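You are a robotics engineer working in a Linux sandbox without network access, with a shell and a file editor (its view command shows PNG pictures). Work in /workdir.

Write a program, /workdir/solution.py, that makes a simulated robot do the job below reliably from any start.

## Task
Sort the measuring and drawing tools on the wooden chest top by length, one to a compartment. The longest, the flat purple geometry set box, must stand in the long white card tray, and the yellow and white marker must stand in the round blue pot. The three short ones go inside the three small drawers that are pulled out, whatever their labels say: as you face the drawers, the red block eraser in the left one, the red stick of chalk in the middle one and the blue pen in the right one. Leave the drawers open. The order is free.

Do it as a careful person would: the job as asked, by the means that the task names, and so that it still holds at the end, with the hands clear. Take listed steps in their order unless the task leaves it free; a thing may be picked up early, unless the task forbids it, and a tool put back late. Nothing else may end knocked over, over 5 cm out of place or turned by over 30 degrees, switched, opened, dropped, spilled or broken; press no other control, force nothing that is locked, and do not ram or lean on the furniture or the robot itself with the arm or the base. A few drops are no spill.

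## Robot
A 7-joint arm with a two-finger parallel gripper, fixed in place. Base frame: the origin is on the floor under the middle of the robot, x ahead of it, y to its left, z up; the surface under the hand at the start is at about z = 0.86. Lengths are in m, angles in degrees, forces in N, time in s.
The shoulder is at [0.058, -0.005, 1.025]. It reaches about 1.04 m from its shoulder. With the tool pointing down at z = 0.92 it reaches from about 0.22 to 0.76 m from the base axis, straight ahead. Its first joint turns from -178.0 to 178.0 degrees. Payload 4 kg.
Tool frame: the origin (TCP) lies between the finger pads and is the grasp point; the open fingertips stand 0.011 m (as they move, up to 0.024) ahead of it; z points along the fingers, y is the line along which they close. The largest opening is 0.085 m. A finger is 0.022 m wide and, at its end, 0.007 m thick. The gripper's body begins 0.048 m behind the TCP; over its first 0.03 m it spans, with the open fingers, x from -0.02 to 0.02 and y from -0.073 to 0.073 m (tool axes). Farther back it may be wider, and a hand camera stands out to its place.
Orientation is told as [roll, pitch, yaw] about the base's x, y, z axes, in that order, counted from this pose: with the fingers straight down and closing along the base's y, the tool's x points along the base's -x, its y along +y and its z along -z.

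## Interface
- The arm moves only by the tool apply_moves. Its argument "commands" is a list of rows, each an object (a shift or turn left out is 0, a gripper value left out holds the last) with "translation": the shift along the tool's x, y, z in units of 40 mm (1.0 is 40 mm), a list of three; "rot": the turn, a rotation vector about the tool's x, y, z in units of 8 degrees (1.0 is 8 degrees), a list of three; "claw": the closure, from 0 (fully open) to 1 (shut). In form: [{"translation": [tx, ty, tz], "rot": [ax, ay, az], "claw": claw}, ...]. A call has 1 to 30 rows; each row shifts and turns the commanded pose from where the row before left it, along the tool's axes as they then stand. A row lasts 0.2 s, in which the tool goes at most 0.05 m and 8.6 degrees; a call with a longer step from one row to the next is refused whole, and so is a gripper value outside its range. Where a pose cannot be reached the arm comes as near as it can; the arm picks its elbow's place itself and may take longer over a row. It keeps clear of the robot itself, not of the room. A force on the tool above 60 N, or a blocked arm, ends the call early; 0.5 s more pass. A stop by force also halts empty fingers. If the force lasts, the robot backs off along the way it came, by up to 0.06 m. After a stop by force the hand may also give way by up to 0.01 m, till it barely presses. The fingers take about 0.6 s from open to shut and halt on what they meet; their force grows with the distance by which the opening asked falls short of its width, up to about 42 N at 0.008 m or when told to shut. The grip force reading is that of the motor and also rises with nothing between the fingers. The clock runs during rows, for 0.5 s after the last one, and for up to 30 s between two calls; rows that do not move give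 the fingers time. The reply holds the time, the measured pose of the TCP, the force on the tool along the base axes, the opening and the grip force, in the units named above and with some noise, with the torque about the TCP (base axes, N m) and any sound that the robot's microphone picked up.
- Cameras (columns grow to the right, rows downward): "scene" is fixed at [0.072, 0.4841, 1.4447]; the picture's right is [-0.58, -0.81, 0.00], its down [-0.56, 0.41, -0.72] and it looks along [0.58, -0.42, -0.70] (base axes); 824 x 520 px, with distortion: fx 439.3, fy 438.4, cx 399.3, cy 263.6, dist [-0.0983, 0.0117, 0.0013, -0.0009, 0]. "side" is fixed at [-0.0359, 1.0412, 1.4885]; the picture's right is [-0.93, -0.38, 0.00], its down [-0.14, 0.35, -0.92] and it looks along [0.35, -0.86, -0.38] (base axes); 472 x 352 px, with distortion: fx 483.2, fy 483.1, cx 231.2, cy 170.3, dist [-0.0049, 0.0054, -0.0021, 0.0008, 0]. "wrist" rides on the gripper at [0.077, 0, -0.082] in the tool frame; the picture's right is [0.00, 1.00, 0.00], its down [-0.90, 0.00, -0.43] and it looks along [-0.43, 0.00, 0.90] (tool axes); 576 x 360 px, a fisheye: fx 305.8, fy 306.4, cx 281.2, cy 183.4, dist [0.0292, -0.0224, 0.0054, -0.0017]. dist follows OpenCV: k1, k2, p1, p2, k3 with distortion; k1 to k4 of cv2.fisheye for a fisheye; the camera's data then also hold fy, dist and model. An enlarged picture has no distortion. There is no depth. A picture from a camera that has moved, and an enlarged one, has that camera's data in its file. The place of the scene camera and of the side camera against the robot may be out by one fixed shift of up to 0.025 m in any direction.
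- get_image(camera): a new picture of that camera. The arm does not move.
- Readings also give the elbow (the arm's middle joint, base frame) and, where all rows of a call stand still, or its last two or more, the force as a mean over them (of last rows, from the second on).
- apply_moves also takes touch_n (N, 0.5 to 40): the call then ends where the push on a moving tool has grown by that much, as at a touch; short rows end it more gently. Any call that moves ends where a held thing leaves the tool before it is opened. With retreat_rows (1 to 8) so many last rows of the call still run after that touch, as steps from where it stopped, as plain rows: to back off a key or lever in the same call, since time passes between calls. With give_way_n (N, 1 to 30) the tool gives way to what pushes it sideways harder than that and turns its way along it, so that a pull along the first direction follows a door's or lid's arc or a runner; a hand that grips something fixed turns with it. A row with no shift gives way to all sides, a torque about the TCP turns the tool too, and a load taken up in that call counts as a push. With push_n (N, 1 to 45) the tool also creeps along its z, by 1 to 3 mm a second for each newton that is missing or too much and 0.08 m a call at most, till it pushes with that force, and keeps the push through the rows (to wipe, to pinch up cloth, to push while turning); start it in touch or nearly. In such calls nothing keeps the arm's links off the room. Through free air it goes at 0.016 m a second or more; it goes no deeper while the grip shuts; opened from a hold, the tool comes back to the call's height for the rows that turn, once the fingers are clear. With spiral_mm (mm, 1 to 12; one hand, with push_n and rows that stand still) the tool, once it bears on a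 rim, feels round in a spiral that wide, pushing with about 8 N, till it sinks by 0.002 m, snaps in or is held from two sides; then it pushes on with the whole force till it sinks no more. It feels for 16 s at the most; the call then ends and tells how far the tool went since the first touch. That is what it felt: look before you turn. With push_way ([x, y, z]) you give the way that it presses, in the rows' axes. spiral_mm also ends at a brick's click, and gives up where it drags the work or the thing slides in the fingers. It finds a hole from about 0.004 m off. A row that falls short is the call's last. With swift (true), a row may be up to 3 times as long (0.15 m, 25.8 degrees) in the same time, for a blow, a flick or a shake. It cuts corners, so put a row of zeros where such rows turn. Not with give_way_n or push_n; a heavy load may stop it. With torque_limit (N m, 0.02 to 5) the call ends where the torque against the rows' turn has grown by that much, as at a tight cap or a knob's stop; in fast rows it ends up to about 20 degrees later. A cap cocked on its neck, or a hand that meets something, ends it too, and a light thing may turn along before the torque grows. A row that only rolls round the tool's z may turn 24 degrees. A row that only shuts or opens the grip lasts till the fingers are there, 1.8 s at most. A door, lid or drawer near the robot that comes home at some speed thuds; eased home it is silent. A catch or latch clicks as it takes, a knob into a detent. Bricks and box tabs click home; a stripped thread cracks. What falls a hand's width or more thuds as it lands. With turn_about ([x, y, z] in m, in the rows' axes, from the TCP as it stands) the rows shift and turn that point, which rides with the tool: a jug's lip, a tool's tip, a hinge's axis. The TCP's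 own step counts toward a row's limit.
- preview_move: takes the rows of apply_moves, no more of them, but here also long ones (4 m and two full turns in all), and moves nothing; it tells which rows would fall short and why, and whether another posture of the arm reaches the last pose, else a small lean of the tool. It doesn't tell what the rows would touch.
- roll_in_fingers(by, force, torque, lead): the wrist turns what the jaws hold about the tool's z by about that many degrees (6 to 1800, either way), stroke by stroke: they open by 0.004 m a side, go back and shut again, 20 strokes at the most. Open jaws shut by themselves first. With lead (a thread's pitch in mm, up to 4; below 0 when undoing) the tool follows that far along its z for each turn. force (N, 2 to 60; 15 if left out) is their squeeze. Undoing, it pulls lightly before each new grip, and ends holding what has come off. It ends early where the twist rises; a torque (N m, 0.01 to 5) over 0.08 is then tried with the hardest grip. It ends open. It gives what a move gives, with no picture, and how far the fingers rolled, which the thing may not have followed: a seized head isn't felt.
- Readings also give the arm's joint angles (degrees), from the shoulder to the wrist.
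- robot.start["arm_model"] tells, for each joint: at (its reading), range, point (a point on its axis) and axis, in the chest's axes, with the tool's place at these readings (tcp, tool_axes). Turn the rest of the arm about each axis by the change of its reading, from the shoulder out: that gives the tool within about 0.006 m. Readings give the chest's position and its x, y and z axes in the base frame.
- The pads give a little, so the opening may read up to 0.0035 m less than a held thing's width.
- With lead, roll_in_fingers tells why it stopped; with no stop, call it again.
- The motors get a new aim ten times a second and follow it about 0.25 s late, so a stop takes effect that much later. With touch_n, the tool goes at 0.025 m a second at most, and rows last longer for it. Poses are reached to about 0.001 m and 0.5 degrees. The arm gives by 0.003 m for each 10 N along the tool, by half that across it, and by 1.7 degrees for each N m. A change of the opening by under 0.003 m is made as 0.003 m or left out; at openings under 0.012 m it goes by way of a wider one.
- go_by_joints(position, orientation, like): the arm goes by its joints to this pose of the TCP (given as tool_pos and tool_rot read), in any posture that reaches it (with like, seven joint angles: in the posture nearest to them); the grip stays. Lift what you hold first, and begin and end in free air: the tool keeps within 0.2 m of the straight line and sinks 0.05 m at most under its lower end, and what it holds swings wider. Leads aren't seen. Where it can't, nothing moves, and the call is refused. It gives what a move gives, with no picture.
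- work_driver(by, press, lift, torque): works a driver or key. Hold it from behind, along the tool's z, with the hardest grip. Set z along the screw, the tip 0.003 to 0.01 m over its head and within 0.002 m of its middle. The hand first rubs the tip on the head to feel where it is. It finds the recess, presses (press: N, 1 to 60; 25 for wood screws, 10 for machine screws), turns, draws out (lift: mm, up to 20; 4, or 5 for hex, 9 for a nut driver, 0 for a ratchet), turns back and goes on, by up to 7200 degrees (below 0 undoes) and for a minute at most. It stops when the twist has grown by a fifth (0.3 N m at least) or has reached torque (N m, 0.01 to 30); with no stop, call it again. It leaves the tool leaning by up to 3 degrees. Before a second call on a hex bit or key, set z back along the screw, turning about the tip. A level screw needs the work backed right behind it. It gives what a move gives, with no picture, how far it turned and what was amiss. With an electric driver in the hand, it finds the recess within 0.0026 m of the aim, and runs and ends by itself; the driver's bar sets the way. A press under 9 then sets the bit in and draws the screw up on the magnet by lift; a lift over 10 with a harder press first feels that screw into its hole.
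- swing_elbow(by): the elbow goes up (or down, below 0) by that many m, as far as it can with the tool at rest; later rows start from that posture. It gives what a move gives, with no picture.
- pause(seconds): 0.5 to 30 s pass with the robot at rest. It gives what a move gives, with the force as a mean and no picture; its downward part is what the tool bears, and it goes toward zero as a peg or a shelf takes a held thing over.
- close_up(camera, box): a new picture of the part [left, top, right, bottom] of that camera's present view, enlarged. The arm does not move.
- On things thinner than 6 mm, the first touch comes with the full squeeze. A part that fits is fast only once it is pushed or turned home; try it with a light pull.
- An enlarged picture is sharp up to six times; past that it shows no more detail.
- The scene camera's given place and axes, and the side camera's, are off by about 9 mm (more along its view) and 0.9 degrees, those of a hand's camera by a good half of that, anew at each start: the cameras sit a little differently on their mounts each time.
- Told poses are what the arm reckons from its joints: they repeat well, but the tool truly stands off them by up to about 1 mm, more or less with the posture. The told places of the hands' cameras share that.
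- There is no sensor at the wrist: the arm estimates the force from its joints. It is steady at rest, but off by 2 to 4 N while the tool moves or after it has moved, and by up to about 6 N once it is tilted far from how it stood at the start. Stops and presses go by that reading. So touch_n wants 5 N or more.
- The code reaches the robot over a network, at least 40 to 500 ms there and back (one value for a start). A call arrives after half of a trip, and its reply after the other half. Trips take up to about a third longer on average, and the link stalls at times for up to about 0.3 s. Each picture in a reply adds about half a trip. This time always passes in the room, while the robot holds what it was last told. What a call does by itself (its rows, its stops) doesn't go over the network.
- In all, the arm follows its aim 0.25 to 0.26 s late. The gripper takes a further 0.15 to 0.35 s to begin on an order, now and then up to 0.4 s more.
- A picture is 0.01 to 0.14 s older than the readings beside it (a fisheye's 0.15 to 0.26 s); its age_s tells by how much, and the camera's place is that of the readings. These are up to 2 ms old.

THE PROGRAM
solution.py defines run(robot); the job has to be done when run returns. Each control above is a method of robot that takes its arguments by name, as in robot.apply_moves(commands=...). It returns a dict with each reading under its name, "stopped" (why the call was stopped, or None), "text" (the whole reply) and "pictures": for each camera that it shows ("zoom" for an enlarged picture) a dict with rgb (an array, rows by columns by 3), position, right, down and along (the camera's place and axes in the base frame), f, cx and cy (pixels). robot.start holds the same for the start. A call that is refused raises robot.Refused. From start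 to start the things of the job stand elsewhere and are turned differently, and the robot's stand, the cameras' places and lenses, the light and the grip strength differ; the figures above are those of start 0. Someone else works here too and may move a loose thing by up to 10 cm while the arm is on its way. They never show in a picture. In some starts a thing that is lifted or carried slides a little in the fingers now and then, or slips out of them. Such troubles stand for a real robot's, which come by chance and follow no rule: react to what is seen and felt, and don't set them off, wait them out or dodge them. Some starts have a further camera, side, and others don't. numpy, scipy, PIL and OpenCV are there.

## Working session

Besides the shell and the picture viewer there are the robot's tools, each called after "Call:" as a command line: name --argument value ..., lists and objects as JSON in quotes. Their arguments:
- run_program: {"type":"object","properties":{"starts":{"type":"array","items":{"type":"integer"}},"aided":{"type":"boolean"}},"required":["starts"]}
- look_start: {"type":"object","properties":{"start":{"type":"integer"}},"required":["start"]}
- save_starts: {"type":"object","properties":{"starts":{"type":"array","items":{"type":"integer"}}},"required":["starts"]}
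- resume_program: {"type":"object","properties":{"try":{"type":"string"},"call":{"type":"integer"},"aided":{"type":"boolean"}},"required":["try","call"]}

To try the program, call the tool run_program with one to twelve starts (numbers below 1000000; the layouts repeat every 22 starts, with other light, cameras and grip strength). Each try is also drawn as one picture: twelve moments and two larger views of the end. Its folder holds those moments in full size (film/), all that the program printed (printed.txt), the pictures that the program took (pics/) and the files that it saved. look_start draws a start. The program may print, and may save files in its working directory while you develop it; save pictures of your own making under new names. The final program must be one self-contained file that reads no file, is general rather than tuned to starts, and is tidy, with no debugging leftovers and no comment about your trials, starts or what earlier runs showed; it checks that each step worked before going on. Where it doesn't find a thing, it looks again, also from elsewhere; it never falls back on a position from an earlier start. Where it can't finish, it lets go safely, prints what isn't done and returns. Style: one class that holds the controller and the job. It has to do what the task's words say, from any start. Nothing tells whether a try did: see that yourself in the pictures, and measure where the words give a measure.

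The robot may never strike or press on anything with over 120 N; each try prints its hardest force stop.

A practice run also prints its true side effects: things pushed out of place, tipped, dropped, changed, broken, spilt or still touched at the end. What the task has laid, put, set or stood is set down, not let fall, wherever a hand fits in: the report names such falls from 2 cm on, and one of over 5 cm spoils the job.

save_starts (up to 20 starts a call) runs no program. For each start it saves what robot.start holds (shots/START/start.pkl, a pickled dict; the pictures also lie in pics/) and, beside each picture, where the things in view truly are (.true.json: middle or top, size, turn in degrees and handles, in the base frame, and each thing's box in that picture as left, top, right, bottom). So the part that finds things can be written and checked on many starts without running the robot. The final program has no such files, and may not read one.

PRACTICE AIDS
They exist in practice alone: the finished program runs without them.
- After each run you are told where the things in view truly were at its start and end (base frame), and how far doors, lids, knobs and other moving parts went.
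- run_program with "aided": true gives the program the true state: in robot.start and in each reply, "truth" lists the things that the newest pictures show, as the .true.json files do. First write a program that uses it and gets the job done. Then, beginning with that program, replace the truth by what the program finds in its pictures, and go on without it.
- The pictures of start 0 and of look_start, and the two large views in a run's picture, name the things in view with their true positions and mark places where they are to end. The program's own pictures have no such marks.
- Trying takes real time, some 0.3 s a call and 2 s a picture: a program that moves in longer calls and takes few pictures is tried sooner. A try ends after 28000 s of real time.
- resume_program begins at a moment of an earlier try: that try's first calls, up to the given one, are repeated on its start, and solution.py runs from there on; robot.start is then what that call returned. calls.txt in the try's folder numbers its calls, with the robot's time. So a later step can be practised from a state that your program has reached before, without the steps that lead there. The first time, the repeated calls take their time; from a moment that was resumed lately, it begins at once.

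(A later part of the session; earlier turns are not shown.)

Call:
run_program --starts '[300,301,302,303,304,305,306,307,308,309,310]'

```text
start 300: the program ran to its end; ended at 841 s after 298 calls; force stops 0; side effects: none; picture: runs/032_start300/film.png
truly, at the start (base frame, m): geometry set middle [0.38, -0.45, 0.872], turned 0.0 degrees; display tray middle [0.54, -0.445, 0.895], turned 95.0 degrees; red chalk middle [0.51, -0.206, 0.865], turned -173.0 degrees; red pompom drawer top [0.637, -0.083, 0.871], turned -90.0 degrees; red eraser middle [0.48, -0.099, 0.865], turned 70.0 degrees; red eraser drawer top [0.637, 0.042, 0.871], turned -90.0 degrees; marker middle [0.377, 0.104, 0.866], turned 92.0 degrees; blue pen pot middle [0.424, 0.319, 0.91], turned -97.0 degrees; blue pen middle [0.43, -0.146, 0.864], turned -171.0 degrees; red chalk drawer top [0.637, -0.208, 0.871], turned -90.0 degrees; green thread reel middle [0.5, 0.35, 0.878], turned -90.0 degrees; pink bell drawer middle [0.734, 0.292, 1.188], slid to 0.0 (shut 0.0, open 0.12); yellow bell drawer middle [0.734, 0.292, 1.113], slid to 0.0 (shut 0.0, open 0.12); pink peg drawer middle [0.734, 0.167, 1.188], slid to 0.0 (shut 0.0, open 0.12); yellow peg drawer middle [0.734, 0.167, 1.113], slid to 0.0 (shut 0.0, open 0.12); white bell drawer middle [0.734, 0.292, 1.263], slid to 0.0 (shut 0.0, open 0.12)
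truly, at the end (base frame, m): geometry set middle [0.541, -0.446, 0.964], turned -73.0 degrees; display tray middle [0.54, -0.445, 0.895], turned 95.0 degrees; red chalk middle [0.608, -0.086, 0.876], turned 91.0 degrees; red pompom drawer top [0.637, -0.083, 0.871], turned -90.0 degrees; red eraser middle [0.606, 0.043, 0.877], turned 90.0 degrees; red eraser drawer top [0.637, 0.042, 0.871], turned -90.0 degrees; marker middle [0.418, 0.339, 0.938], turned 158.0 degrees; blue pen pot middle [0.424, 0.319, 0.91], turned -97.0 degrees; blue pen middle [0.637, -0.195, 0.876], turned 114.0 degrees; red chalk drawer top [0.637, -0.208, 0.871], turned -90.0 degrees; pink eraser drawer middle [0.734, 0.042, 1.188], slid to 0.0 (shut 0.0, open 0.12); white eraser drawer middle [0.734, 0.042, 1.263], slid to 0.0 (shut 0.0, open 0.12); pink pompom drawer middle [0.734, -0.083, 1.188], slid to 0.0 (shut 0.0, open 0.12); yellow eraser drawer middle [0.734, 0.042, 1.113], slid to 0.0 (shut 0.0, open 0.12); white pompom drawer middle [0.734, -0.083, 1.263], slid to 0.0 (shut 0.0, open 0.12); yellow pompom drawer middle [0.734, -0.083, 1.113], slid to 0.0 (shut 0.0, open 0.12)
truly, parts that move: pink bell drawer slides from 0 (shut) to 120 (open) mm: 0 at the start, 0 to 0 on the way, 0 at the end; yellow bell drawer slides from 0 (shut) to 120 (open) mm: 0 at the start, 0 to 0 on the way, 0 at the end; pink peg drawer slides from 0 (shut) to 120 (open) mm: 0 at the start, 0 to 0 on the way, 0 at the end; yellow peg drawer slides from 0 (shut) to 120 (open) mm: 0 at the start, 0 to 0 on the way, 0 at the end; white bell drawer slides from 0 (shut) to 120 (open) mm: 0 at the start, 0 to 0 on the way, 0 at the end; pink eraser drawer slides from 0 (shut) to 120 (open) mm: 0 at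 the start, 0 to 0 on the way, 0 at the end; white peg drawer slides from 0 (shut) to 120 (open) mm: 0 at the start, 0 to 0 on the way, 0 at the end; yellow eraser drawer slides from 0 (shut) to 120 (open) mm: 0 at the start, 0 to 0 on the way, 0 at the end
Trying again: the chalk is not where it was.
Trying again: the chalk slipped out of the fingers.

start 301: the program ran to its end; ended at 524 s after 231 calls; force stops 0; side effects: none; picture: runs/032_start301/film.png
truly, at the start (base frame, m): geometry set middle [0.587, -0.049, 0.872], turned 45.0 degrees; display tray middle [0.807, 0.008, 0.895], turned 142.0 degrees; red chalk middle [0.483, 0.196, 0.865], turned -54.0 degrees; red pompom drawer top [0.508, 0.392, 0.871], turned -45.0 degrees; red eraser middle [0.393, 0.249, 0.865], turned 144.0 degrees; red eraser drawer top [0.42, 0.48, 0.871], turned -45.0 degrees; marker middle [0.24, 0.587, 0.866], turned 22.0 degrees; blue pen pot middle [0.102, 0.446, 0.91], turned -170.0 degrees; blue pen middle [0.335, 0.154, 0.864], turned -137.0 degrees; red chalk drawer top [0.597, 0.304, 0.871], turned -45.0 degrees; red chalk drawer middle [0.581, 0.288, 0.888], slid to 0.12 (shut 0.0, open 0.12)
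truly, at the end (base frame, m): geometry set middle [0.809, 0.007, 0.964], turned -27.0 degrees; display tray middle [0.807, 0.008, 0.895], turned 142.0 degrees; red chalk middle [0.493, 0.371, 0.876], turned -45.0 degrees; red pompom drawer top [0.509, 0.392, 0.871], turned -45.0 degrees; red eraser middle [0.396, 0.455, 0.877], turned -45.0 degrees; red eraser drawer top [0.42, 0.48, 0.871], turned -45.0 degrees; marker middle [0.092, 0.453, 0.932], turned -140.0 degrees; blue pen pot middle [0.102, 0.446, 0.91], turned -170.0 degrees; blue pen middle [0.59, 0.315, 0.876], turned 159.0 degrees; red chalk drawer top [0.597, 0.304, 0.871], turned -45.0 degrees; pink eraser drawer middle [0.489, 0.549, 1.188], slid to 0.0 (shut 0.0, open 0.12); white eraser drawer middle [0.489, 0.549, 1.263], slid to 0.0 (shut 0.0, open 0.12); yellow eraser drawer middle [0.489, 0.549, 1.113], slid to 0.0 (shut 0.0, open 0.12); pink pompom drawer middle [0.577, 0.461, 1.188], slid to 0.0 (shut 0.0, open 0.12); white pompom drawer middle [0.577, 0.461, 1.263], slid to 0.0 (shut 0.0, open 0.12); yellow pompom drawer middle [0.577, 0.461, 1.113], slid to 0.0 (shut 0.0, open 0.12)
truly, parts that move: red chalk drawer slides from 0 (shut) to 120 (open) mm: 120 at the start, 119.9 to 120 on the way, 119.9 at the end; pink pompom drawer slides from 0 (shut) to 120 (open) mm: 0 at the start, 0 to 0 on the way, 0 at the end; yellow pompom drawer slides from 0 (shut) to 120 (open) mm: 0 at the start, 0 to 0 on the way, 0 at the end; white pompom drawer slides from 0 (shut) to 120 (open) mm: 0 at the start, 0 to 0 on the way, 0 at the end; pink chalk drawer slides from 0 (shut) to 120 (open) mm: 0 at the start, 0 to 0 on the way, 0 at the end; yellow chalk drawer slides from 0 (shut) to 120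 (open) mm: 0 at the start, 0 to 0 on the way, 0 at the end; green pompom drawer slides from 0 (shut) to 120 (open) mm: 0 at the start, 0 to 0 on the way, 0 at the end; pink eraser drawer slides from 0 (shut) to 120 (open) mm: 0 at the start, 0 to 0 on the way, 0 at the end
Skipping a look: there is no clear route for the arm.

start 302: the program ran to its end; ended at 810 s after 344 calls; force stops 0; side effects: none; picture: runs/032_start302/film.png
truly, at the start (base frame, m): geometry set middle [0.587, -0.12, 0.872], turned 45.0 degrees; display tray middle [0.725, 0.019, 0.895], turned 139.0 degrees; red chalk middle [0.477, 0.136, 0.865], turned 36.0 degrees; red pompom drawer top [0.509, 0.321, 0.871], turned -45.0 degrees; red eraser middle [0.368, 0.278, 0.865], turned -142.0 degrees; red eraser drawer top [0.42, 0.41, 0.871], turned -45.0 degrees; marker middle [0.24, 0.491, 0.866], turned 57.0 degrees; blue pen pot middle [0.105, 0.368, 0.91], turned 58.0 degrees; blue pen middle [0.317, 0.177, 0.864], turned -7.0 degrees; red chalk drawer top [0.597, 0.233, 0.871], turned -45.0 degrees; pink peg drawer middle [0.401, 0.567, 1.188], slid to 0.0 (shut 0.0, open 0.12); yellow peg drawer middle [0.401, 0.567, 1.113], slid to 0.0 (shut 0.0, open 0.12); white peg drawer middle [0.401, 0.567, 1.263], slid to 0.0 (shut 0.0, open 0.12); pink eraser drawer middle [0.489, 0.479, 1.188], slid to 0.0 (shut 0.0, open 0.12); yellow eraser drawer middle [0.489, 0.479, 1.113], slid to 0.0 (shut 0.0, open 0.12); white eraser drawer middle [0.489, 0.479, 1.263], slid to 0.0 (shut 0.0, open 0.12)
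truly, at the end (base frame, m): geometry set middle [0.726, 0.02, 0.964], turned -29.0 degrees; display tray middle [0.725, 0.019, 0.895], turned 139.0 degrees; red chalk middle [0.491, 0.302, 0.876], turned -44.0 degrees; red pompom drawer top [0.509, 0.321, 0.871], turned -45.0 degrees; red eraser middle [0.401, 0.39, 0.877], turned -45.0 degrees; red eraser drawer top [0.42, 0.41, 0.871], turned -45.0 degrees; marker middle [0.084, 0.372, 0.939], turned 159.0 degrees; blue pen pot middle [0.105, 0.368, 0.91], turned 58.0 degrees; blue pen middle [0.604, 0.222, 0.876], turned -69.0 degrees; red chalk drawer top [0.597, 0.233, 0.871], turned -45.0 degrees; pink eraser drawer middle [0.489, 0.479, 1.188], slid to 0.0 (shut 0.0, open 0.12); white eraser drawer middle [0.489, 0.479, 1.263], slid to 0.0 (shut 0.0, open 0.12); yellow eraser drawer middle [0.489, 0.479, 1.113], slid to 0.0 (shut 0.0, open 0.12); pink peg drawer middle [0.401, 0.567, 1.188], slid to 0.0 (shut 0.0, open 0.12); white peg drawer middle [0.401, 0.567, 1.263], slid to 0.0 (shut 0.0, open 0.12); pink pompom drawer middle [0.578, 0.39, 1.188], slid to 0.0 (shut 0.0, open 0.12)
truly, parts that move: pink peg drawer slides from 0 (shut) to 120 (open) mm: 0 at the start, 0 to 0 on the way, 0 at the end; yellow peg drawer slides from 0 (shut) to 120 (open) mm: 0 at the start, 0 to 0 on the way, 0 at the end; white peg drawer slides from 0 (shut) to 120 (open) mm: 0 at the start, 0 to 0 on the way, 0 at the end; pink eraser drawer slides from 0 (shut) to 120 (open) mm: 0 at the start, 0 to 0 on the way, 0 at the end; yellow eraser drawer slides from 0 (shut) to 120 (open) mm: 0 at the start, 0 to 0 on the way, 0 at the end; white eraser drawer slides from 0 (shut) to 120 (open) mm: 0 at the start, 0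 to 0 on the way, 0 at the end; green eraser drawer slides from 0 (shut) to 120 (open) mm: 0 at the start, 0 to 0 on the way, 0 at the end; yellow pompom drawer slides from 0 (shut) to 120 (open) mm: 0 at the start, 0 to 0 on the way, 0 at the end
Trying again: the pen slipped out of the fingers.
Trying again: the marker slipped out of the fingers.
Skipping a look: the arm left its route (it found no way there; nothing moved).

start 303: the program ran to its end; ended at 554 s after 243 calls; force stops 0; side effects: none; picture: runs/032_start303/film.png
truly, at the start (base frame, m): geometry set middle [0.622, -0.014, 0.872], turned 45.0 degrees; display tray middle [0.827, 0.019, 0.895], turned -29.0 degrees; red chalk middle [0.476, 0.292, 0.865], turned 50.0 degrees; red pompom drawer top [0.544, 0.427, 0.871], turned -45.0 degrees; red eraser middle [0.399, 0.337, 0.865], turned -169.0 degrees; red eraser drawer top [0.455, 0.516, 0.871], turned -45.0 degrees; marker middle [0.204, 0.332, 0.866], turned -134.0 degrees; blue pen pot middle [0.305, 0.499, 0.91], turned 7.0 degrees; blue pen middle [0.344, 0.217, 0.864], turned 65.0 degrees; red chalk drawer top [0.632, 0.339, 0.871], turned -45.0 degrees; red eraser drawer middle [0.439, 0.5, 0.888], slid to 0.12 (shut 0.0, open 0.12); red pompom drawer middle [0.528, 0.412, 0.888], slid to 0.12 (shut 0.0, open 0.12); pink eraser drawer middle [0.524, 0.585, 1.188], slid to 0.0 (shut 0.0, open 0.12); yellow eraser drawer middle [0.524, 0.585, 1.113], slid to 0.0 (shut 0.0, open 0.12); pink pompom drawer middle [0.613, 0.496, 1.188], slid to 0.0 (shut 0.0, open 0.12); yellow pompom drawer middle [0.613, 0.496, 1.113], slid to 0.0 (shut 0.0, open 0.12)
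truly, at the end (base frame, m): geometry set middle [0.829, 0.02, 0.964], turned -29.0 degrees; display tray middle [0.827, 0.019, 0.895], turned -29.0 degrees; red chalk middle [0.524, 0.409, 0.876], turned 135.0 degrees; red pompom drawer top [0.544, 0.427, 0.871], turned -45.0 degrees; red eraser middle [0.43, 0.491, 0.877], turned -45.0 degrees; red eraser drawer top [0.455, 0.516, 0.871], turned -45.0 degrees; marker middle [0.302, 0.521, 0.937], turned 13.0 degrees; blue pen pot middle [0.305, 0.499, 0.91], turned 7.0 degrees; blue pen middle [0.621, 0.343, 0.876], turned -21.0 degrees; red chalk drawer top [0.632, 0.339, 0.871], turned -45.0 degrees; pink eraser drawer middle [0.524, 0.585, 1.188], slid to 0.0 (shut 0.0, open 0.12); white eraser drawer middle [0.524, 0.585, 1.263], slid to 0.0 (shut 0.0, open 0.12); pink pompom drawer middle [0.613, 0.496, 1.188], slid to 0.0 (shut 0.0, open 0.12); yellow eraser drawer middle [0.524, 0.585, 1.113], slid to 0.0 (shut 0.0, open 0.12); white pompom drawer middle [0.613, 0.496, 1.263], slid to 0.0 (shut 0.0, open 0.12); yellow pompom drawer middle [0.613, 0.496, 1.113], slid to 0.0 (shut 0.0, open 0.12)
truly, parts that move: red eraser drawer slides from 0 (shut) to 120 (open) mm: 120 at the start, 120 to 120 on the way, 120 at the end; red pompom drawer slides from 0 (shut) to 120 (open) mm: 120 at the start, 120 to 120 on the way, 120 at the end; pink eraser drawer slides from 0 (shut) to 120 (open) mm: 0 at the start, 0 to 0 on the way, 0 at the end; yellow eraser drawer slides from 0 (shut) to 120 (open) mm: 0 at the start, 0 to 0 on the way, 0 at the end; pink pompom drawer slides from 0 (shut) to 120 (open) mm: 0 at the start, 0 to 0 on the way, 0 at the end; yellow pompom drawer slides from 0 (shut) to 120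 (open) mm: 0 at the start, 0 to 0 on the way, 0 at the end; green pompom drawer slides from 0 (shut) to 120 (open) mm: 0 at the start, 0 to 0 on the way, 0 at the end; yellow chalk drawer slides from 0 (shut) to 120 (open) mm: 0 at the start, 0 to 0 on the way, 0 at the end

start 304: the program ran to its end; ended at 802 s after 346 calls; force stops 0; side effects: none; picture: runs/032_start304/film.png
truly, at the start (base frame, m): geometry set middle [0.587, -0.049, 0.872], turned 45.0 degrees; display tray middle [0.648, 0.1, 0.895], turned -49.0 degrees; red chalk middle [0.472, 0.214, 0.865], turned 130.0 degrees; red pompom drawer top [0.509, 0.392, 0.871], turned -45.0 degrees; red eraser middle [0.35, 0.334, 0.865], turned 19.0 degrees; red eraser drawer top [0.42, 0.48, 0.871], turned -45.0 degrees; marker middle [0.223, 0.343, 0.866], turned -141.0 degrees; blue pen pot middle [0.057, 0.45, 0.91], turned 101.0 degrees; blue pen middle [0.371, 0.197, 0.864], turned 115.0 degrees; red chalk drawer top [0.597, 0.303, 0.871], turned -45.0 degrees; pink eraser drawer middle [0.489, 0.549, 1.188], slid to 0.0 (shut 0.0, open 0.12); white eraser drawer middle [0.489, 0.549, 1.263], slid to 0.0 (shut 0.0, open 0.12); yellow eraser drawer middle [0.489, 0.549, 1.113], slid to 0.0 (shut 0.0, open 0.12); pink pompom drawer middle [0.578, 0.461, 1.188], slid to 0.0 (shut 0.0, open 0.12); white pompom drawer middle [0.578, 0.461, 1.263], slid to 0.0 (shut 0.0, open 0.12); black eraser drawer middle [0.489, 0.549, 1.338], slid to 0.0 (shut 0.0, open 0.12)
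truly, at the end (base frame, m): geometry set middle [0.644, 0.104, 0.964], turned -37.0 degrees; display tray middle [0.648, 0.1, 0.895], turned -49.0 degrees; red chalk middle [0.489, 0.372, 0.876], turned 135.0 degrees; red pompom drawer top [0.509, 0.392, 0.871], turned -45.0 degrees; red eraser middle [0.395, 0.455, 0.877], turned -45.0 degrees; red eraser drawer top [0.42, 0.48, 0.871], turned -45.0 degrees; marker middle [0.035, 0.454, 0.939], turned -83.0 degrees; blue pen pot middle [0.057, 0.45, 0.91], turned 101.0 degrees; blue pen middle [0.609, 0.293, 0.876], turned 112.0 degrees; red chalk drawer top [0.597, 0.304, 0.871], turned -45.0 degrees; pink eraser drawer middle [0.489, 0.549, 1.188], slid to 0.0 (shut 0.0, open 0.12); white eraser drawer middle [0.489, 0.549, 1.263], slid to 0.0 (shut 0.0, open 0.12); pink pompom drawer middle [0.578, 0.461, 1.188], slid to 0.0 (shut 0.0, open 0.12); yellow eraser drawer middle [0.489, 0.549, 1.113], slid to 0.0 (shut 0.0, open 0.12); white pompom drawer middle [0.578, 0.461, 1.263], slid to 0.0 (shut 0.0, open 0.12); yellow pompom drawer middle [0.578, 0.461, 1.113], slid to 0.0 (shut 0.0, open 0.12)
truly, parts that move: pink eraser drawer slides from 0 (shut) to 120 (open) mm: 0 at the start, 0 to 0 on the way, 0 at the end; white eraser drawer slides from 0 (shut) to 120 (open) mm: 0 at the start, 0 to 0 on the way, 0 at the end; yellow eraser drawer slides from 0 (shut) to 120 (open) mm: 0 at the start, 0 to 0 on the way, 0 at the end; pink pompom drawer slides from 0 (shut) to 120 (open) mm: 0 at the start, 0 to 0 on the way, 0 at the end; white pompom drawer slides from 0 (shut) to 120 (open) mm: 0 at the start, 0 to 0 on the way, 0 at the end; black eraser drawer slides from 0 (shut) to 120 (open) mm: 0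 at the start, 0 to 0 on the way, 0 at the end; yellow pompom drawer slides from 0 (shut) to 120 (open) mm: 0 at the start, 0 to 0 on the way, 0 at the end; pink chalk drawer slides from 0 (shut) to 120 (open) mm: 0 at the start, 0 to 0 on the way, 0 at the end
Trying again: the pen slipped out of the fingers.
Trying again: the marker slipped out of the fingers.
Skipping a look: there is no clear route for the arm.
Trying again: the arm left its route (it took another posture).

start 305: the program ran to its end; ended at 595 s after 264 calls; force stops 0; side effects: none; picture: runs/032_start305/film.png
truly, at the start (base frame, m): geometry set middle [0.622, -0.014, 0.872], turned 45.0 degrees; display tray middle [0.766, 0.11, 0.895], turned -43.0 degrees; red chalk middle [0.49, 0.222, 0.865], turned -60.0 degrees; red pompom drawer top [0.544, 0.427, 0.871], turned -45.0 degrees; red eraser middle [0.387, 0.371, 0.865], turned -51.0 degrees; red eraser drawer top [0.455, 0.516, 0.871], turned -45.0 degrees; marker middle [0.103, 0.461, 0.866], turned 26.0 degrees; blue pen pot middle [0.283, 0.504, 0.91], turned 134.0 degrees; blue pen middle [0.357, 0.231, 0.864], turned 129.0 degrees; red chalk drawer top [0.632, 0.339, 0.871], turned -45.0 degrees; green thread reel middle [0.141, 0.636, 0.878], turned -45.0 degrees; red eraser drawer middle [0.439, 0.5, 0.888], slid to 0.12 (shut 0.0, open 0.12)
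truly, at the end (base frame, m): geometry set middle [0.765, 0.11, 0.964], turned -31.0 degrees; display tray middle [0.766, 0.11, 0.895], turned -43.0 degrees; red chalk middle [0.525, 0.408, 0.876], turned -45.0 degrees; red pompom drawer top [0.544, 0.427, 0.871], turned -45.0 degrees; red eraser middle [0.43, 0.49, 0.877], turned -45.0 degrees; red eraser drawer top [0.455, 0.516, 0.871], turned -45.0 degrees; marker middle [0.296, 0.52, 0.937], turned 154.0 degrees; blue pen pot middle [0.283, 0.504, 0.91], turned 133.0 degrees; blue pen middle [0.623, 0.346, 0.876], turned -20.0 degrees; red chalk drawer top [0.632, 0.339, 0.871], turned -45.0 degrees; pink eraser drawer middle [0.524, 0.585, 1.188], slid to 0.0 (shut 0.0, open 0.12); white eraser drawer middle [0.524, 0.585, 1.263], slid to 0.0 (shut 0.0, open 0.12); pink pompom drawer middle [0.613, 0.496, 1.188], slid to 0.0 (shut 0.0, open 0.12); yellow eraser drawer middle [0.524, 0.585, 1.113], slid to 0.0 (shut 0.0, open 0.12); white pompom drawer middle [0.613, 0.496, 1.263], slid to 0.0 (shut 0.0, open 0.12); yellow pompom drawer middle [0.613, 0.496, 1.113], slid to 0.0 (shut 0.0, open 0.12)
truly, parts that move: red eraser drawer slides from 0 (shut) to 120 (open) mm: 120 at the start, 119.9 to 120 on the way, 119.9 at the end; yellow peg drawer slides from 0 (shut) to 120 (open) mm: 0 at the start, 0 to 0 on the way, 0 at the end; pink peg drawer slides from 0 (shut) to 120 (open) mm: 0 at the start, 0 to 0 on the way, 0 at the end; green peg drawer slides from 0 (shut) to 120 (open) mm: 0 at the start, 0 to 0 on the way, 0 at the end; yellow bell drawer slides from 0 (shut) to 120 (open) mm: 0 at the start, 0 to 0 on the way, 0 at the end; pink bell drawer slides from 0 (shut) to 120 (open) mm: 0 at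 the start, 0 to 0 on the way, 0 at the end; white peg drawer slides from 0 (shut) to 120 (open) mm: 0 at the start, 0 to 0 on the way, 0 at the end; yellow chalk drawer slides from 0 (shut) to 120 (open) mm: 0 at the start, 0 to 0 on the way, 0 at the end
Trying again: the eraser is not where it was.

start 306: the program ran to its end; ended at 1757 s after 682 calls; force stops 0; side effects: none; picture: runs/032_start306/film.png
truly, at the start (base frame, m): geometry set middle [0.552, -0.085, 0.872], turned 45.0 degrees; display tray middle [0.669, 0.043, 0.895], turned 173.0 degrees; red chalk middle [0.453, 0.185, 0.865], turned 70.0 degrees; red pompom drawer top [0.473, 0.357, 0.871], turned -45.0 degrees; red eraser middle [0.385, 0.237, 0.865], turned -50.0 degrees; red eraser drawer top [0.385, 0.445, 0.871], turned -45.0 degrees; marker middle [0.201, 0.361, 0.866], turned -1.0 degrees; blue pen pot middle [0.015, 0.426, 0.91], turned -91.0 degrees; blue pen middle [0.366, 0.172, 0.864], turned -136.0 degrees; red chalk drawer top [0.561, 0.268, 0.871], turned -45.0 degrees; pink peg drawer middle [0.365, 0.602, 1.188], slid to 0.0 (shut 0.0, open 0.12); yellow peg drawer middle [0.365, 0.602, 1.113], slid to 0.0 (shut 0.0, open 0.12); pink eraser drawer middle [0.454, 0.514, 1.188], slid to 0.0 (shut 0.0, open 0.12); yellow eraser drawer middle [0.454, 0.514, 1.113], slid to 0.0 (shut 0.0, open 0.12); red eraser drawer middle [0.369, 0.429, 0.888], slid to 0.12 (shut 0.0, open 0.12); white peg drawer middle [0.365, 0.602, 1.263], slid to 0.0 (shut 0.0, open 0.12)
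truly, at the end (base frame, m): geometry set middle [0.67, 0.043, 0.964], turned -31.0 degrees; display tray middle [0.669, 0.043, 0.895], turned 173.0 degrees; red chalk middle [0.468, 0.233, 0.865], turned 61.0 degrees; red pompom drawer top [0.473, 0.357, 0.871], turned -45.0 degrees; red eraser middle [0.366, 0.427, 0.877], turned -45.0 degrees; red eraser drawer top [0.385, 0.445, 0.871], turned -45.0 degrees; marker middle [-0.003, 0.438, 0.938], turned 6.0 degrees; blue pen pot middle [0.015, 0.426, 0.91], turned -91.0 degrees; blue pen middle [0.554, 0.279, 0.876], turned 159.0 degrees; red chalk drawer top [0.568, 0.275, 0.871], turned -45.0 degrees; pink eraser drawer middle [0.454, 0.514, 1.188], slid to 0.0 (shut 0.0, open 0.12); white eraser drawer middle [0.454, 0.514, 1.263], slid to 0.0 (shut 0.0, open 0.12); pink pompom drawer middle [0.542, 0.426, 1.188], slid to 0.0 (shut 0.0, open 0.12); yellow eraser drawer middle [0.454, 0.514, 1.113], slid to 0.0 (shut 0.0, open 0.12); white pompom drawer middle [0.542, 0.426, 1.263], slid to 0.0 (shut 0.0, open 0.12); yellow pompom drawer middle [0.542, 0.426, 1.113], slid to 0.0 (shut 0.0, open 0.12)
truly, parts that move: pink peg drawer slides from 0 (shut) to 120 (open) mm: 0 at the start, 0 to 0 on the way, 0 at the end; yellow peg drawer slides from 0 (shut) to 120 (open) mm: 0 at the start, 0 to 0 on the way, 0 at the end; pink eraser drawer slides from 0 (shut) to 120 (open) mm: 0 at the start, 0 to 0 on the way, 0 at the end; yellow eraser drawer slides from 0 (shut) to 120 (open) mm: 0 at the start, 0 to 0 on the way, 0 at the end; red eraser drawer slides from 0 (shut) to 120 (open) mm: 120 at the start, 120 to 120 on the way, 120 at the end; white peg drawer slides from 0 (shut) to 120 (open) mm: 0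 at the start, 0 to 0 on the way, 0 at the end; white eraser drawer slides from 0 (shut) to 120 (open) mm: 0 at the start, 0 to 0 on the way, 0 at the end; green eraser drawer slides from 0 (shut) to 120 (open) mm: 0 at the start, 0 to 0 on the way, 0 at the end
Trying again: the chalk is not where it was.
Trying again: the fingers missed the chalk.
Trying again: there is no clear way to take or shift the chalk.
Trying again: there is no clear way to take or shift the chalk.
Trying again: there is no clear way to take or shift the chalk.
Trying again: there is no clear way to take or shift the chalk.
Trying again: there is no clear way to take or shift the chalk.
Trying again: the marker slipped out of the fingers.
Skipping a look: there is no clear route for the arm.
Trying again: the marker is not where it was.
Skipping a look: there is no clear route for the arm.
Trying again: there is no clear way to take or shift the chalk.
Trying again: there is no clear way to take or shift the chalk.
Trying again: there is no clear way to take or shift the chalk.
Trying again: there is no clear way to take or shift the chalk.
Trying again: there is no clear way to take or shift the chalk.
Trying again: there is no clear way to take or shift the chalk.
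Trying again: there is no clear way to take or shift the chalk.
Trying again: there is no clear way to take or shift the chalk.
Trying again: there is no clear way to take or shift the chalk.
Trying again: there is no clear way to take or shift the chalk.
Trying again: there is no clear way to take or shift the chalk.
Trying again: there is no clear way to take or shift the chalk.
Trying again: there is no clear way to take or shift the chalk.
Trying again: there is no clear way to take or shift the chalk.
Trying again: there is no clear way to take or shift the chalk.
Trying again: there is no clear way to take or shift the chalk.
Not done: the chalk was not seen in its compartment.

start 307: the program ran to its end; ended at 613 s after 270 calls; force stops 0; side effects: none; picture: runs/032_start307/film.png
truly, at the start (base frame, m): geometry set middle [0.552, -0.014, 0.872], turned 45.0 degrees; display tray middle [0.662, 0.136, 0.895], turned 159.0 degrees; red chalk middle [0.42, 0.198, 0.865], turned -118.0 degrees; red pompom drawer top [0.473, 0.427, 0.871], turned -45.0 degrees; red eraser middle [0.359, 0.362, 0.865], turned -112.0 degrees; red eraser drawer top [0.385, 0.516, 0.871], turned -45.0 degrees; marker middle [0.096, 0.366, 0.866], turned -131.0 degrees; blue pen pot middle [0.189, 0.604, 0.91], turned 176.0 degrees; blue pen middle [0.317, 0.238, 0.864], turned 135.0 degrees; red chalk drawer top [0.561, 0.339, 0.871], turned -45.0 degrees
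truly, at the end (base frame, m): geometry set middle [0.664, 0.136, 0.964], turned -21.0 degrees; display tray middle [0.662, 0.136, 0.895], turned 159.0 degrees; red chalk middle [0.454, 0.407, 0.876], turned -45.0 degrees; red pompom drawer top [0.473, 0.427, 0.871], turned -45.0 degrees; red eraser middle [0.365, 0.495, 0.877], turned -45.0 degrees; red eraser drawer top [0.385, 0.516, 0.871], turned -45.0 degrees; marker middle [0.179, 0.623, 0.938], turned 24.0 degrees; blue pen pot middle [0.189, 0.604, 0.91], turned 176.0 degrees; blue pen middle [0.566, 0.327, 0.876], turned -69.0 degrees; red chalk drawer top [0.562, 0.339, 0.871], turned -45.0 degrees; pink pompom drawer middle [0.542, 0.496, 1.188], slid to 0.0 (shut 0.0, open 0.12); white pompom drawer middle [0.542, 0.496, 1.263], slid to 0.0 (shut 0.0, open 0.12); pink eraser drawer middle [0.454, 0.585, 1.188], slid to 0.0 (shut 0.0, open 0.12); yellow pompom drawer middle [0.542, 0.496, 1.113], slid to 0.0 (shut 0.0, open 0.12); white eraser drawer middle [0.454, 0.585, 1.263], slid to 0.0 (shut 0.0, open 0.12); yellow eraser drawer middle [0.454, 0.585, 1.113], slid to 0.0 (shut 0.0, open 0.12)
truly, parts that move: white marble drawer slides from 0 (shut) to 120 (open) mm: 0 at the start, 0 to 0 on the way, 0 at the end; pink marble drawer slides from 0 (shut) to 120 (open) mm: 0 at the start, 0 to 0 on the way, 0 at the end; white magnet drawer slides from 0 (shut) to 120 (open) mm: 0 at the start, 0 to 0 on the way, 0 at the end; pink magnet drawer slides from 0 (shut) to 120 (open) mm: 0 at the start, 0 to 0 on the way, 0 at the end; black marble drawer slides from 0 (shut) to 120 (open) mm: 0 at the start, 0 to 0 on the way, 0 at the end; black magnet drawer slides from 0 (shut) to 120 (open) mm: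 0 at the start, 0 to 0 on the way, 0 at the end; yellow magnet drawer slides from 0 (shut) to 120 (open) mm: 0 at the start, 0 to 0 on the way, 0 at the end; yellow chalk drawer slides from 0 (shut) to 120 (open) mm: 0 at the start, 0 to 0 on the way, 0 at the end
Skipping a look: there is no clear route for the arm.
Trying again: the marker is not where it was.
Skipping a look: there is no clear route for the arm.

start 308: the program ran to its end; ended at 752 s after 311 calls; force stops 0; side effects: none; picture: runs/032_start308/film.png
truly, at the start (base frame, m): geometry set middle [0.33, -0.4, 0.872], turned 0.0 degrees; display tray middle [0.511, -0.355, 0.895], turned -134.0 degrees; red chalk middle [0.425, -0.152, 0.865], turned 63.0 degrees; red pompom drawer top [0.587, -0.033, 0.871], turned -90.0 degrees; red eraser middle [0.4, -0.011, 0.865], turned -18.0 degrees; red eraser drawer top [0.587, 0.092, 0.871], turned -90.0 degrees; marker middle [0.399, 0.205, 0.866], turned -80.0 degrees; blue pen pot middle [0.413, 0.315, 0.91], turned 44.0 degrees; blue pen middle [0.323, -0.061, 0.864], turned -98.0 degrees; red chalk drawer top [0.587, -0.158, 0.871], turned -90.0 degrees; pink chalk drawer middle [0.684, -0.158, 1.188], slid to 0.0 (shut 0.0, open 0.12); white chalk drawer middle [0.684, -0.158, 1.263], slid to 0.0 (shut 0.0, open 0.12); yellow chalk drawer middle [0.684, -0.158, 1.113], slid to 0.0 (shut 0.0, open 0.12); pink magnet drawer middle [0.684, -0.283, 1.188], slid to 0.0 (shut 0.0, open 0.12); white magnet drawer middle [0.684, -0.283, 1.263], slid to 0.0 (shut 0.0, open 0.12); yellow magnet drawer middle [0.684, -0.283, 1.113], slid to 0.0 (shut 0.0, open 0.12)
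truly, at the end (base frame, m): geometry set middle [0.504, -0.359, 0.964], turned 22.0 degrees; display tray middle [0.511, -0.355, 0.895], turned -134.0 degrees; red chalk middle [0.561, -0.035, 0.876], turned 91.0 degrees; red pompom drawer top [0.587, -0.033, 0.871], turned -90.0 degrees; red eraser middle [0.552, 0.093, 0.882], turned 11.0 degrees; red eraser drawer top [0.587, 0.092, 0.871], turned -90.0 degrees; marker middle [0.414, 0.338, 0.938], turned 159.0 degrees; blue pen pot middle [0.413, 0.315, 0.91], turned 45.0 degrees; blue pen middle [0.589, -0.143, 0.876], turned 115.0 degrees; red chalk drawer top [0.587, -0.158, 0.871], turned -90.0 degrees; pink pompom drawer middle [0.684, -0.033, 1.188], slid to 0.0 (shut 0.0, open 0.12); white pompom drawer middle [0.684, -0.033, 1.263], slid to 0.0 (shut 0.0, open 0.12); pink eraser drawer middle [0.684, 0.092, 1.188], slid to 0.0 (shut 0.0, open 0.12); yellow pompom drawer middle [0.684, -0.033, 1.113], slid to 0.0 (shut 0.0, open 0.12); white eraser drawer middle [0.684, 0.092, 1.263], slid to 0.0 (shut 0.0, open 0.12); yellow eraser drawer middle [0.684, 0.092, 1.113], slid to 0.0 (shut 0.0, open 0.12)
truly, parts that move: pink chalk drawer slides from 0 (shut) to 120 (open) mm: 0 at the start, 0 to 0 on the way, 0 at the end; white chalk drawer slides from 0 (shut) to 120 (open) mm: 0 at the start, 0 to 0 on the way, 0 at the end; yellow chalk drawer slides from 0 (shut) to 120 (open) mm: 0 at the start, 0 to 0 on the way, 0 at the end; pink magnet drawer slides from 0 (shut) to 120 (open) mm: 0 at the start, 0 to 0 on the way, 0 at the end; white magnet drawer slides from 0 (shut) to 120 (open) mm: 0 at the start, 0 to 0 on the way, 0 at the end; yellow magnet drawer slides from 0 (shut) to 120 (open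) mm: 0 at the start, 0 to 0 on the way, 0 at the end; green magnet drawer slides from 0 (shut) to 120 (open) mm: 0 at the start, 0 to 0 on the way, 0 at the end; green chalk drawer slides from 0 (shut) to 120 (open) mm: 0 at the start, 0 to 0 on the way, 0 at the end
Trying again: the eraser slipped out of the fingers.
Trying again: the eraser slipped out of the fingers.
Trying again: the eraser slipped out of the fingers.

start 309: the program ran to its end; ended at 741 s after 287 calls; force stops 0; side effects: none; picture: runs/032_start309/film.png
truly, at the start (base frame, m): geometry set middle [0.587, -0.049, 0.872], turned 45.0 degrees; display tray middle [0.656, 0.137, 0.895], turned -45.0 degrees; red chalk middle [0.448, 0.25, 0.865], turned -100.0 degrees; red pompom drawer top [0.508, 0.392, 0.871], turned -45.0 degrees; red eraser middle [0.289, 0.294, 0.865], turned -175.0 degrees; red eraser drawer top [0.42, 0.48, 0.871], turned -45.0 degrees; marker middle [0.17, 0.363, 0.866], turned -83.0 degrees; blue pen pot middle [0.198, 0.52, 0.91], turned 127.0 degrees; blue pen middle [0.355, 0.18, 0.864], turned 65.0 degrees; red chalk drawer top [0.597, 0.304, 0.871], turned -45.0 degrees; pink chalk drawer middle [0.666, 0.373, 1.188], slid to 0.0 (shut 0.0, open 0.12); yellow chalk drawer middle [0.666, 0.373, 1.113], slid to 0.0 (shut 0.0, open 0.12); white chalk drawer middle [0.666, 0.373, 1.263], slid to 0.0 (shut 0.0, open 0.12); pink pompom drawer middle [0.577, 0.461, 1.188], slid to 0.0 (shut 0.0, open 0.12); yellow pompom drawer middle [0.577, 0.461, 1.113], slid to 0.0 (shut 0.0, open 0.12); white pompom drawer middle [0.577, 0.461, 1.263], slid to 0.0 (shut 0.0, open 0.12)
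truly, at the end (base frame, m): geometry set middle [0.657, 0.138, 0.964], turned -21.0 degrees; display tray middle [0.656, 0.136, 0.895], turned -45.0 degrees; red chalk middle [0.505, 0.362, 0.876], turned -40.0 degrees; red pompom drawer top [0.508, 0.392, 0.871], turned -45.0 degrees; red eraser middle [0.404, 0.463, 0.877], turned -45.0 degrees; red eraser drawer top [0.42, 0.48, 0.871], turned -45.0 degrees; marker middle [0.187, 0.536, 0.936], turned 56.0 degrees; blue pen pot middle [0.198, 0.52, 0.91], turned 127.0 degrees; blue pen middle [0.588, 0.309, 0.876], turned -21.0 degrees; red chalk drawer top [0.597, 0.304, 0.871], turned -45.0 degrees; pink eraser drawer middle [0.489, 0.549, 1.188], slid to 0.0 (shut 0.0, open 0.12); white eraser drawer middle [0.489, 0.549, 1.263], slid to 0.0 (shut 0.0, open 0.12); yellow eraser drawer middle [0.489, 0.549, 1.113], slid to 0.0 (shut 0.0, open 0.12); pink pompom drawer middle [0.577, 0.461, 1.188], slid to 0.0 (shut 0.0, open 0.12); white pompom drawer middle [0.577, 0.461, 1.263], slid to 0.0 (shut 0.0, open 0.12); black eraser drawer middle [0.489, 0.549, 1.338], slid to 0.0 (shut 0.0, open 0.12)
truly, parts that move: pink chalk drawer slides from 0 (shut) to 120 (open) mm: 0 at the start, 0 to 0 on the way, 0 at the end; yellow chalk drawer slides from 0 (shut) to 120 (open) mm: 0 at the start, 0 to 0 on the way, 0 at the end; white chalk drawer slides from 0 (shut) to 120 (open) mm: 0 at the start, 0 to 0 on the way, 0 at the end; pink pompom drawer slides from 0 (shut) to 120 (open) mm: 0 at the start, 0 to 0 on the way, 0 at the end; yellow pompom drawer slides from 0 (shut) to 120 (open) mm: 0 at the start, 0 to 0 on the way, 0 at the end; white pompom drawer slides from 0 (shut) to 120 (open) mm: 0 at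 the start, 0 to 0 on the way, 0 at the end; pink magnet drawer slides from 0 (shut) to 120 (open) mm: 0 at the start, 0 to 0 on the way, 0 at the end; yellow magnet drawer slides from 0 (shut) to 120 (open) mm: 0 at the start, 0 to 0 on the way, 0 at the end
Trying again: the eraser is not where it was.
Trying again: the chalk slipped out of the fingers.
Trying again: the marker is not where it was.

start 310: the program ran to its end; ended at 603 s after 267 calls; force stops 0; side effects: none; picture: runs/032_start310/film.png
truly, at the start (base frame, m): geometry set middle [0.622, -0.014, 0.872], turned 45.0 degrees; display tray middle [0.804, 0.056, 0.895], turned -123.0 degrees; red chalk middle [0.493, 0.22, 0.865], turned -129.0 degrees; red pompom drawer top [0.544, 0.427, 0.871], turned -45.0 degrees; red eraser middle [0.443, 0.337, 0.865], turned -163.0 degrees; red eraser drawer top [0.455, 0.516, 0.871], turned -45.0 degrees; marker middle [0.335, 0.361, 0.866], turned -23.0 degrees; blue pen pot middle [0.206, 0.459, 0.91], turned 134.0 degrees; blue pen middle [0.369, 0.214, 0.864], turned -134.0 degrees; red chalk drawer top [0.632, 0.339, 0.871], turned -45.0 degrees; pink pompom drawer middle [0.613, 0.496, 1.188], slid to 0.0 (shut 0.0, open 0.12); yellow pompom drawer middle [0.613, 0.496, 1.113], slid to 0.0 (shut 0.0, open 0.12); red pompom drawer middle [0.528, 0.412, 0.888], slid to 0.12 (shut 0.0, open 0.12); pink eraser drawer middle [0.524, 0.585, 1.188], slid to 0.0 (shut 0.0, open 0.12); yellow eraser drawer middle [0.524, 0.585, 1.113], slid to 0.0 (shut 0.0, open 0.12); white pompom drawer middle [0.613, 0.496, 1.263], slid to 0.0 (shut 0.0, open 0.12)
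truly, at the end (base frame, m): geometry set middle [0.806, 0.055, 0.964], turned 45.0 degrees; display tray middle [0.805, 0.056, 0.895], turned -123.0 degrees; red chalk middle [0.524, 0.409, 0.876], turned -44.0 degrees; red pompom drawer top [0.544, 0.427, 0.871], turned -45.0 degrees; red eraser middle [0.429, 0.491, 0.877], turned -45.0 degrees; red eraser drawer top [0.455, 0.516, 0.871], turned -45.0 degrees; marker middle [0.188, 0.477, 0.939], turned -117.0 degrees; blue pen pot middle [0.206, 0.459, 0.91], turned 134.0 degrees; blue pen middle [0.626, 0.349, 0.876], turned 159.0 degrees; red chalk drawer top [0.632, 0.339, 0.871], turned -45.0 degrees; pink eraser drawer middle [0.524, 0.585, 1.188], slid to 0.0 (shut 0.0, open 0.12); white eraser drawer middle [0.524, 0.585, 1.263], slid to 0.0 (shut 0.0, open 0.12); pink pompom drawer middle [0.613, 0.496, 1.188], slid to 0.0 (shut 0.0, open 0.12); yellow eraser drawer middle [0.524, 0.585, 1.113], slid to 0.0 (shut 0.0, open 0.12); white pompom drawer middle [0.613, 0.496, 1.263], slid to 0.0 (shut 0.0, open 0.12); yellow pompom drawer middle [0.613, 0.496, 1.113], slid to 0.0 (shut 0.0, open 0.12)
truly, parts that move: pink pompom drawer slides from 0 (shut) to 120 (open) mm: 0 at the start, 0 to 0 on the way, 0 at the end; yellow pompom drawer slides from 0 (shut) to 120 (open) mm: 0 at the start, 0 to 0 on the way, 0 at the end; red pompom drawer slides from 0 (shut) to 120 (open) mm: 120 at the start, 120 to 120 on the way, 120 at the end; pink eraser drawer slides from 0 (shut) to 120 (open) mm: 0 at the start, 0 to 0 on the way, 0 at the end; yellow eraser drawer slides from 0 (shut) to 120 (open) mm: 0 at the start, 0 to 0 on the way, 0 at the end; white pompom drawer slides from 0 (shut) to 120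 (open) mm: 0 at the start, 0 to 0 on the way, 0 at the end; pink chalk drawer slides from 0 (shut) to 120 (open) mm: 0 at the start, 0 to 0 on the way, 0 at the end; yellow chalk drawer slides from 0 (shut) to 120 (open) mm: 0 at the start, 0 to 0 on the way, 0 at the end
```

```bash
cd /workdir && ls runs/032_start306 && cat runs/032_start306/printed.txt && wc -l src/*.py solution.py && cmp solution.py final_v2.py && echo same; wc -l runs/032_start306/calls.txt
```

```text
calls.txt
film
film.png
pics
printed.txt
solution.py
Trying again: the chalk is not where it was.
Trying again: the fingers missed the chalk.
Trying again: there is no clear way to take or shift the chalk.
Trying again: there is no clear way to take or shift the chalk.
Trying again: there is no clear way to take or shift the chalk.
Trying again: there is no clear way to take or shift the chalk.
Trying again: there is no clear way to take or shift the chalk.
Trying again: the marker slipped out of the fingers.
Skipping a look: there is no clear route for the arm.
Trying again: the marker is not where it was.
Skipping a look: there is no clear route for the arm.
Trying again: there is no clear way to take or shift the chalk.
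Trying again: there is no clear way to take or shift the chalk.
Trying again: there is no clear way to take or shift the chalk.
Trying again: there is no clear way to take or shift the chalk.
Trying again: there is no clear way to take or shift the chalk.
Trying again: there is no clear way to take or shift the chalk.
Trying again: there is no clear way to take or shift the chalk.
Trying again: there is no clear way to take or shift the chalk.
Trying again: there is no clear way to take or shift the chalk.
Trying again: there is no clear way to take or shift the chalk.
Trying again: there is no clear way to take or shift the chalk.
Trying again: there is no clear way to take or shift the chalk.
Trying again: there is no clear way to take or shift the chalk.
Trying again: there is no clear way to take or shift the chalk.
Trying again: there is no clear way to take or shift the chalk.
Trying again: there is no clear way to take or shift the chalk.
Not done: the chalk was not seen in its compartment.
   257 src/a_head.py
   334 src/b_vision.py
   341 src/c_arm.py
   241 src/d_look.py
    56 src/devtail.py
   342 src/e_job.py
    55 src/t1.py
    48 src/t2.py
     9 src/t3.py
    10 src/t4.py
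    11 src/t5.py
    21 src/t6.py
     5 src/t7.py
  1521 solution.py
  3251 total
same
681 runs/032_start306/calls.txt
```

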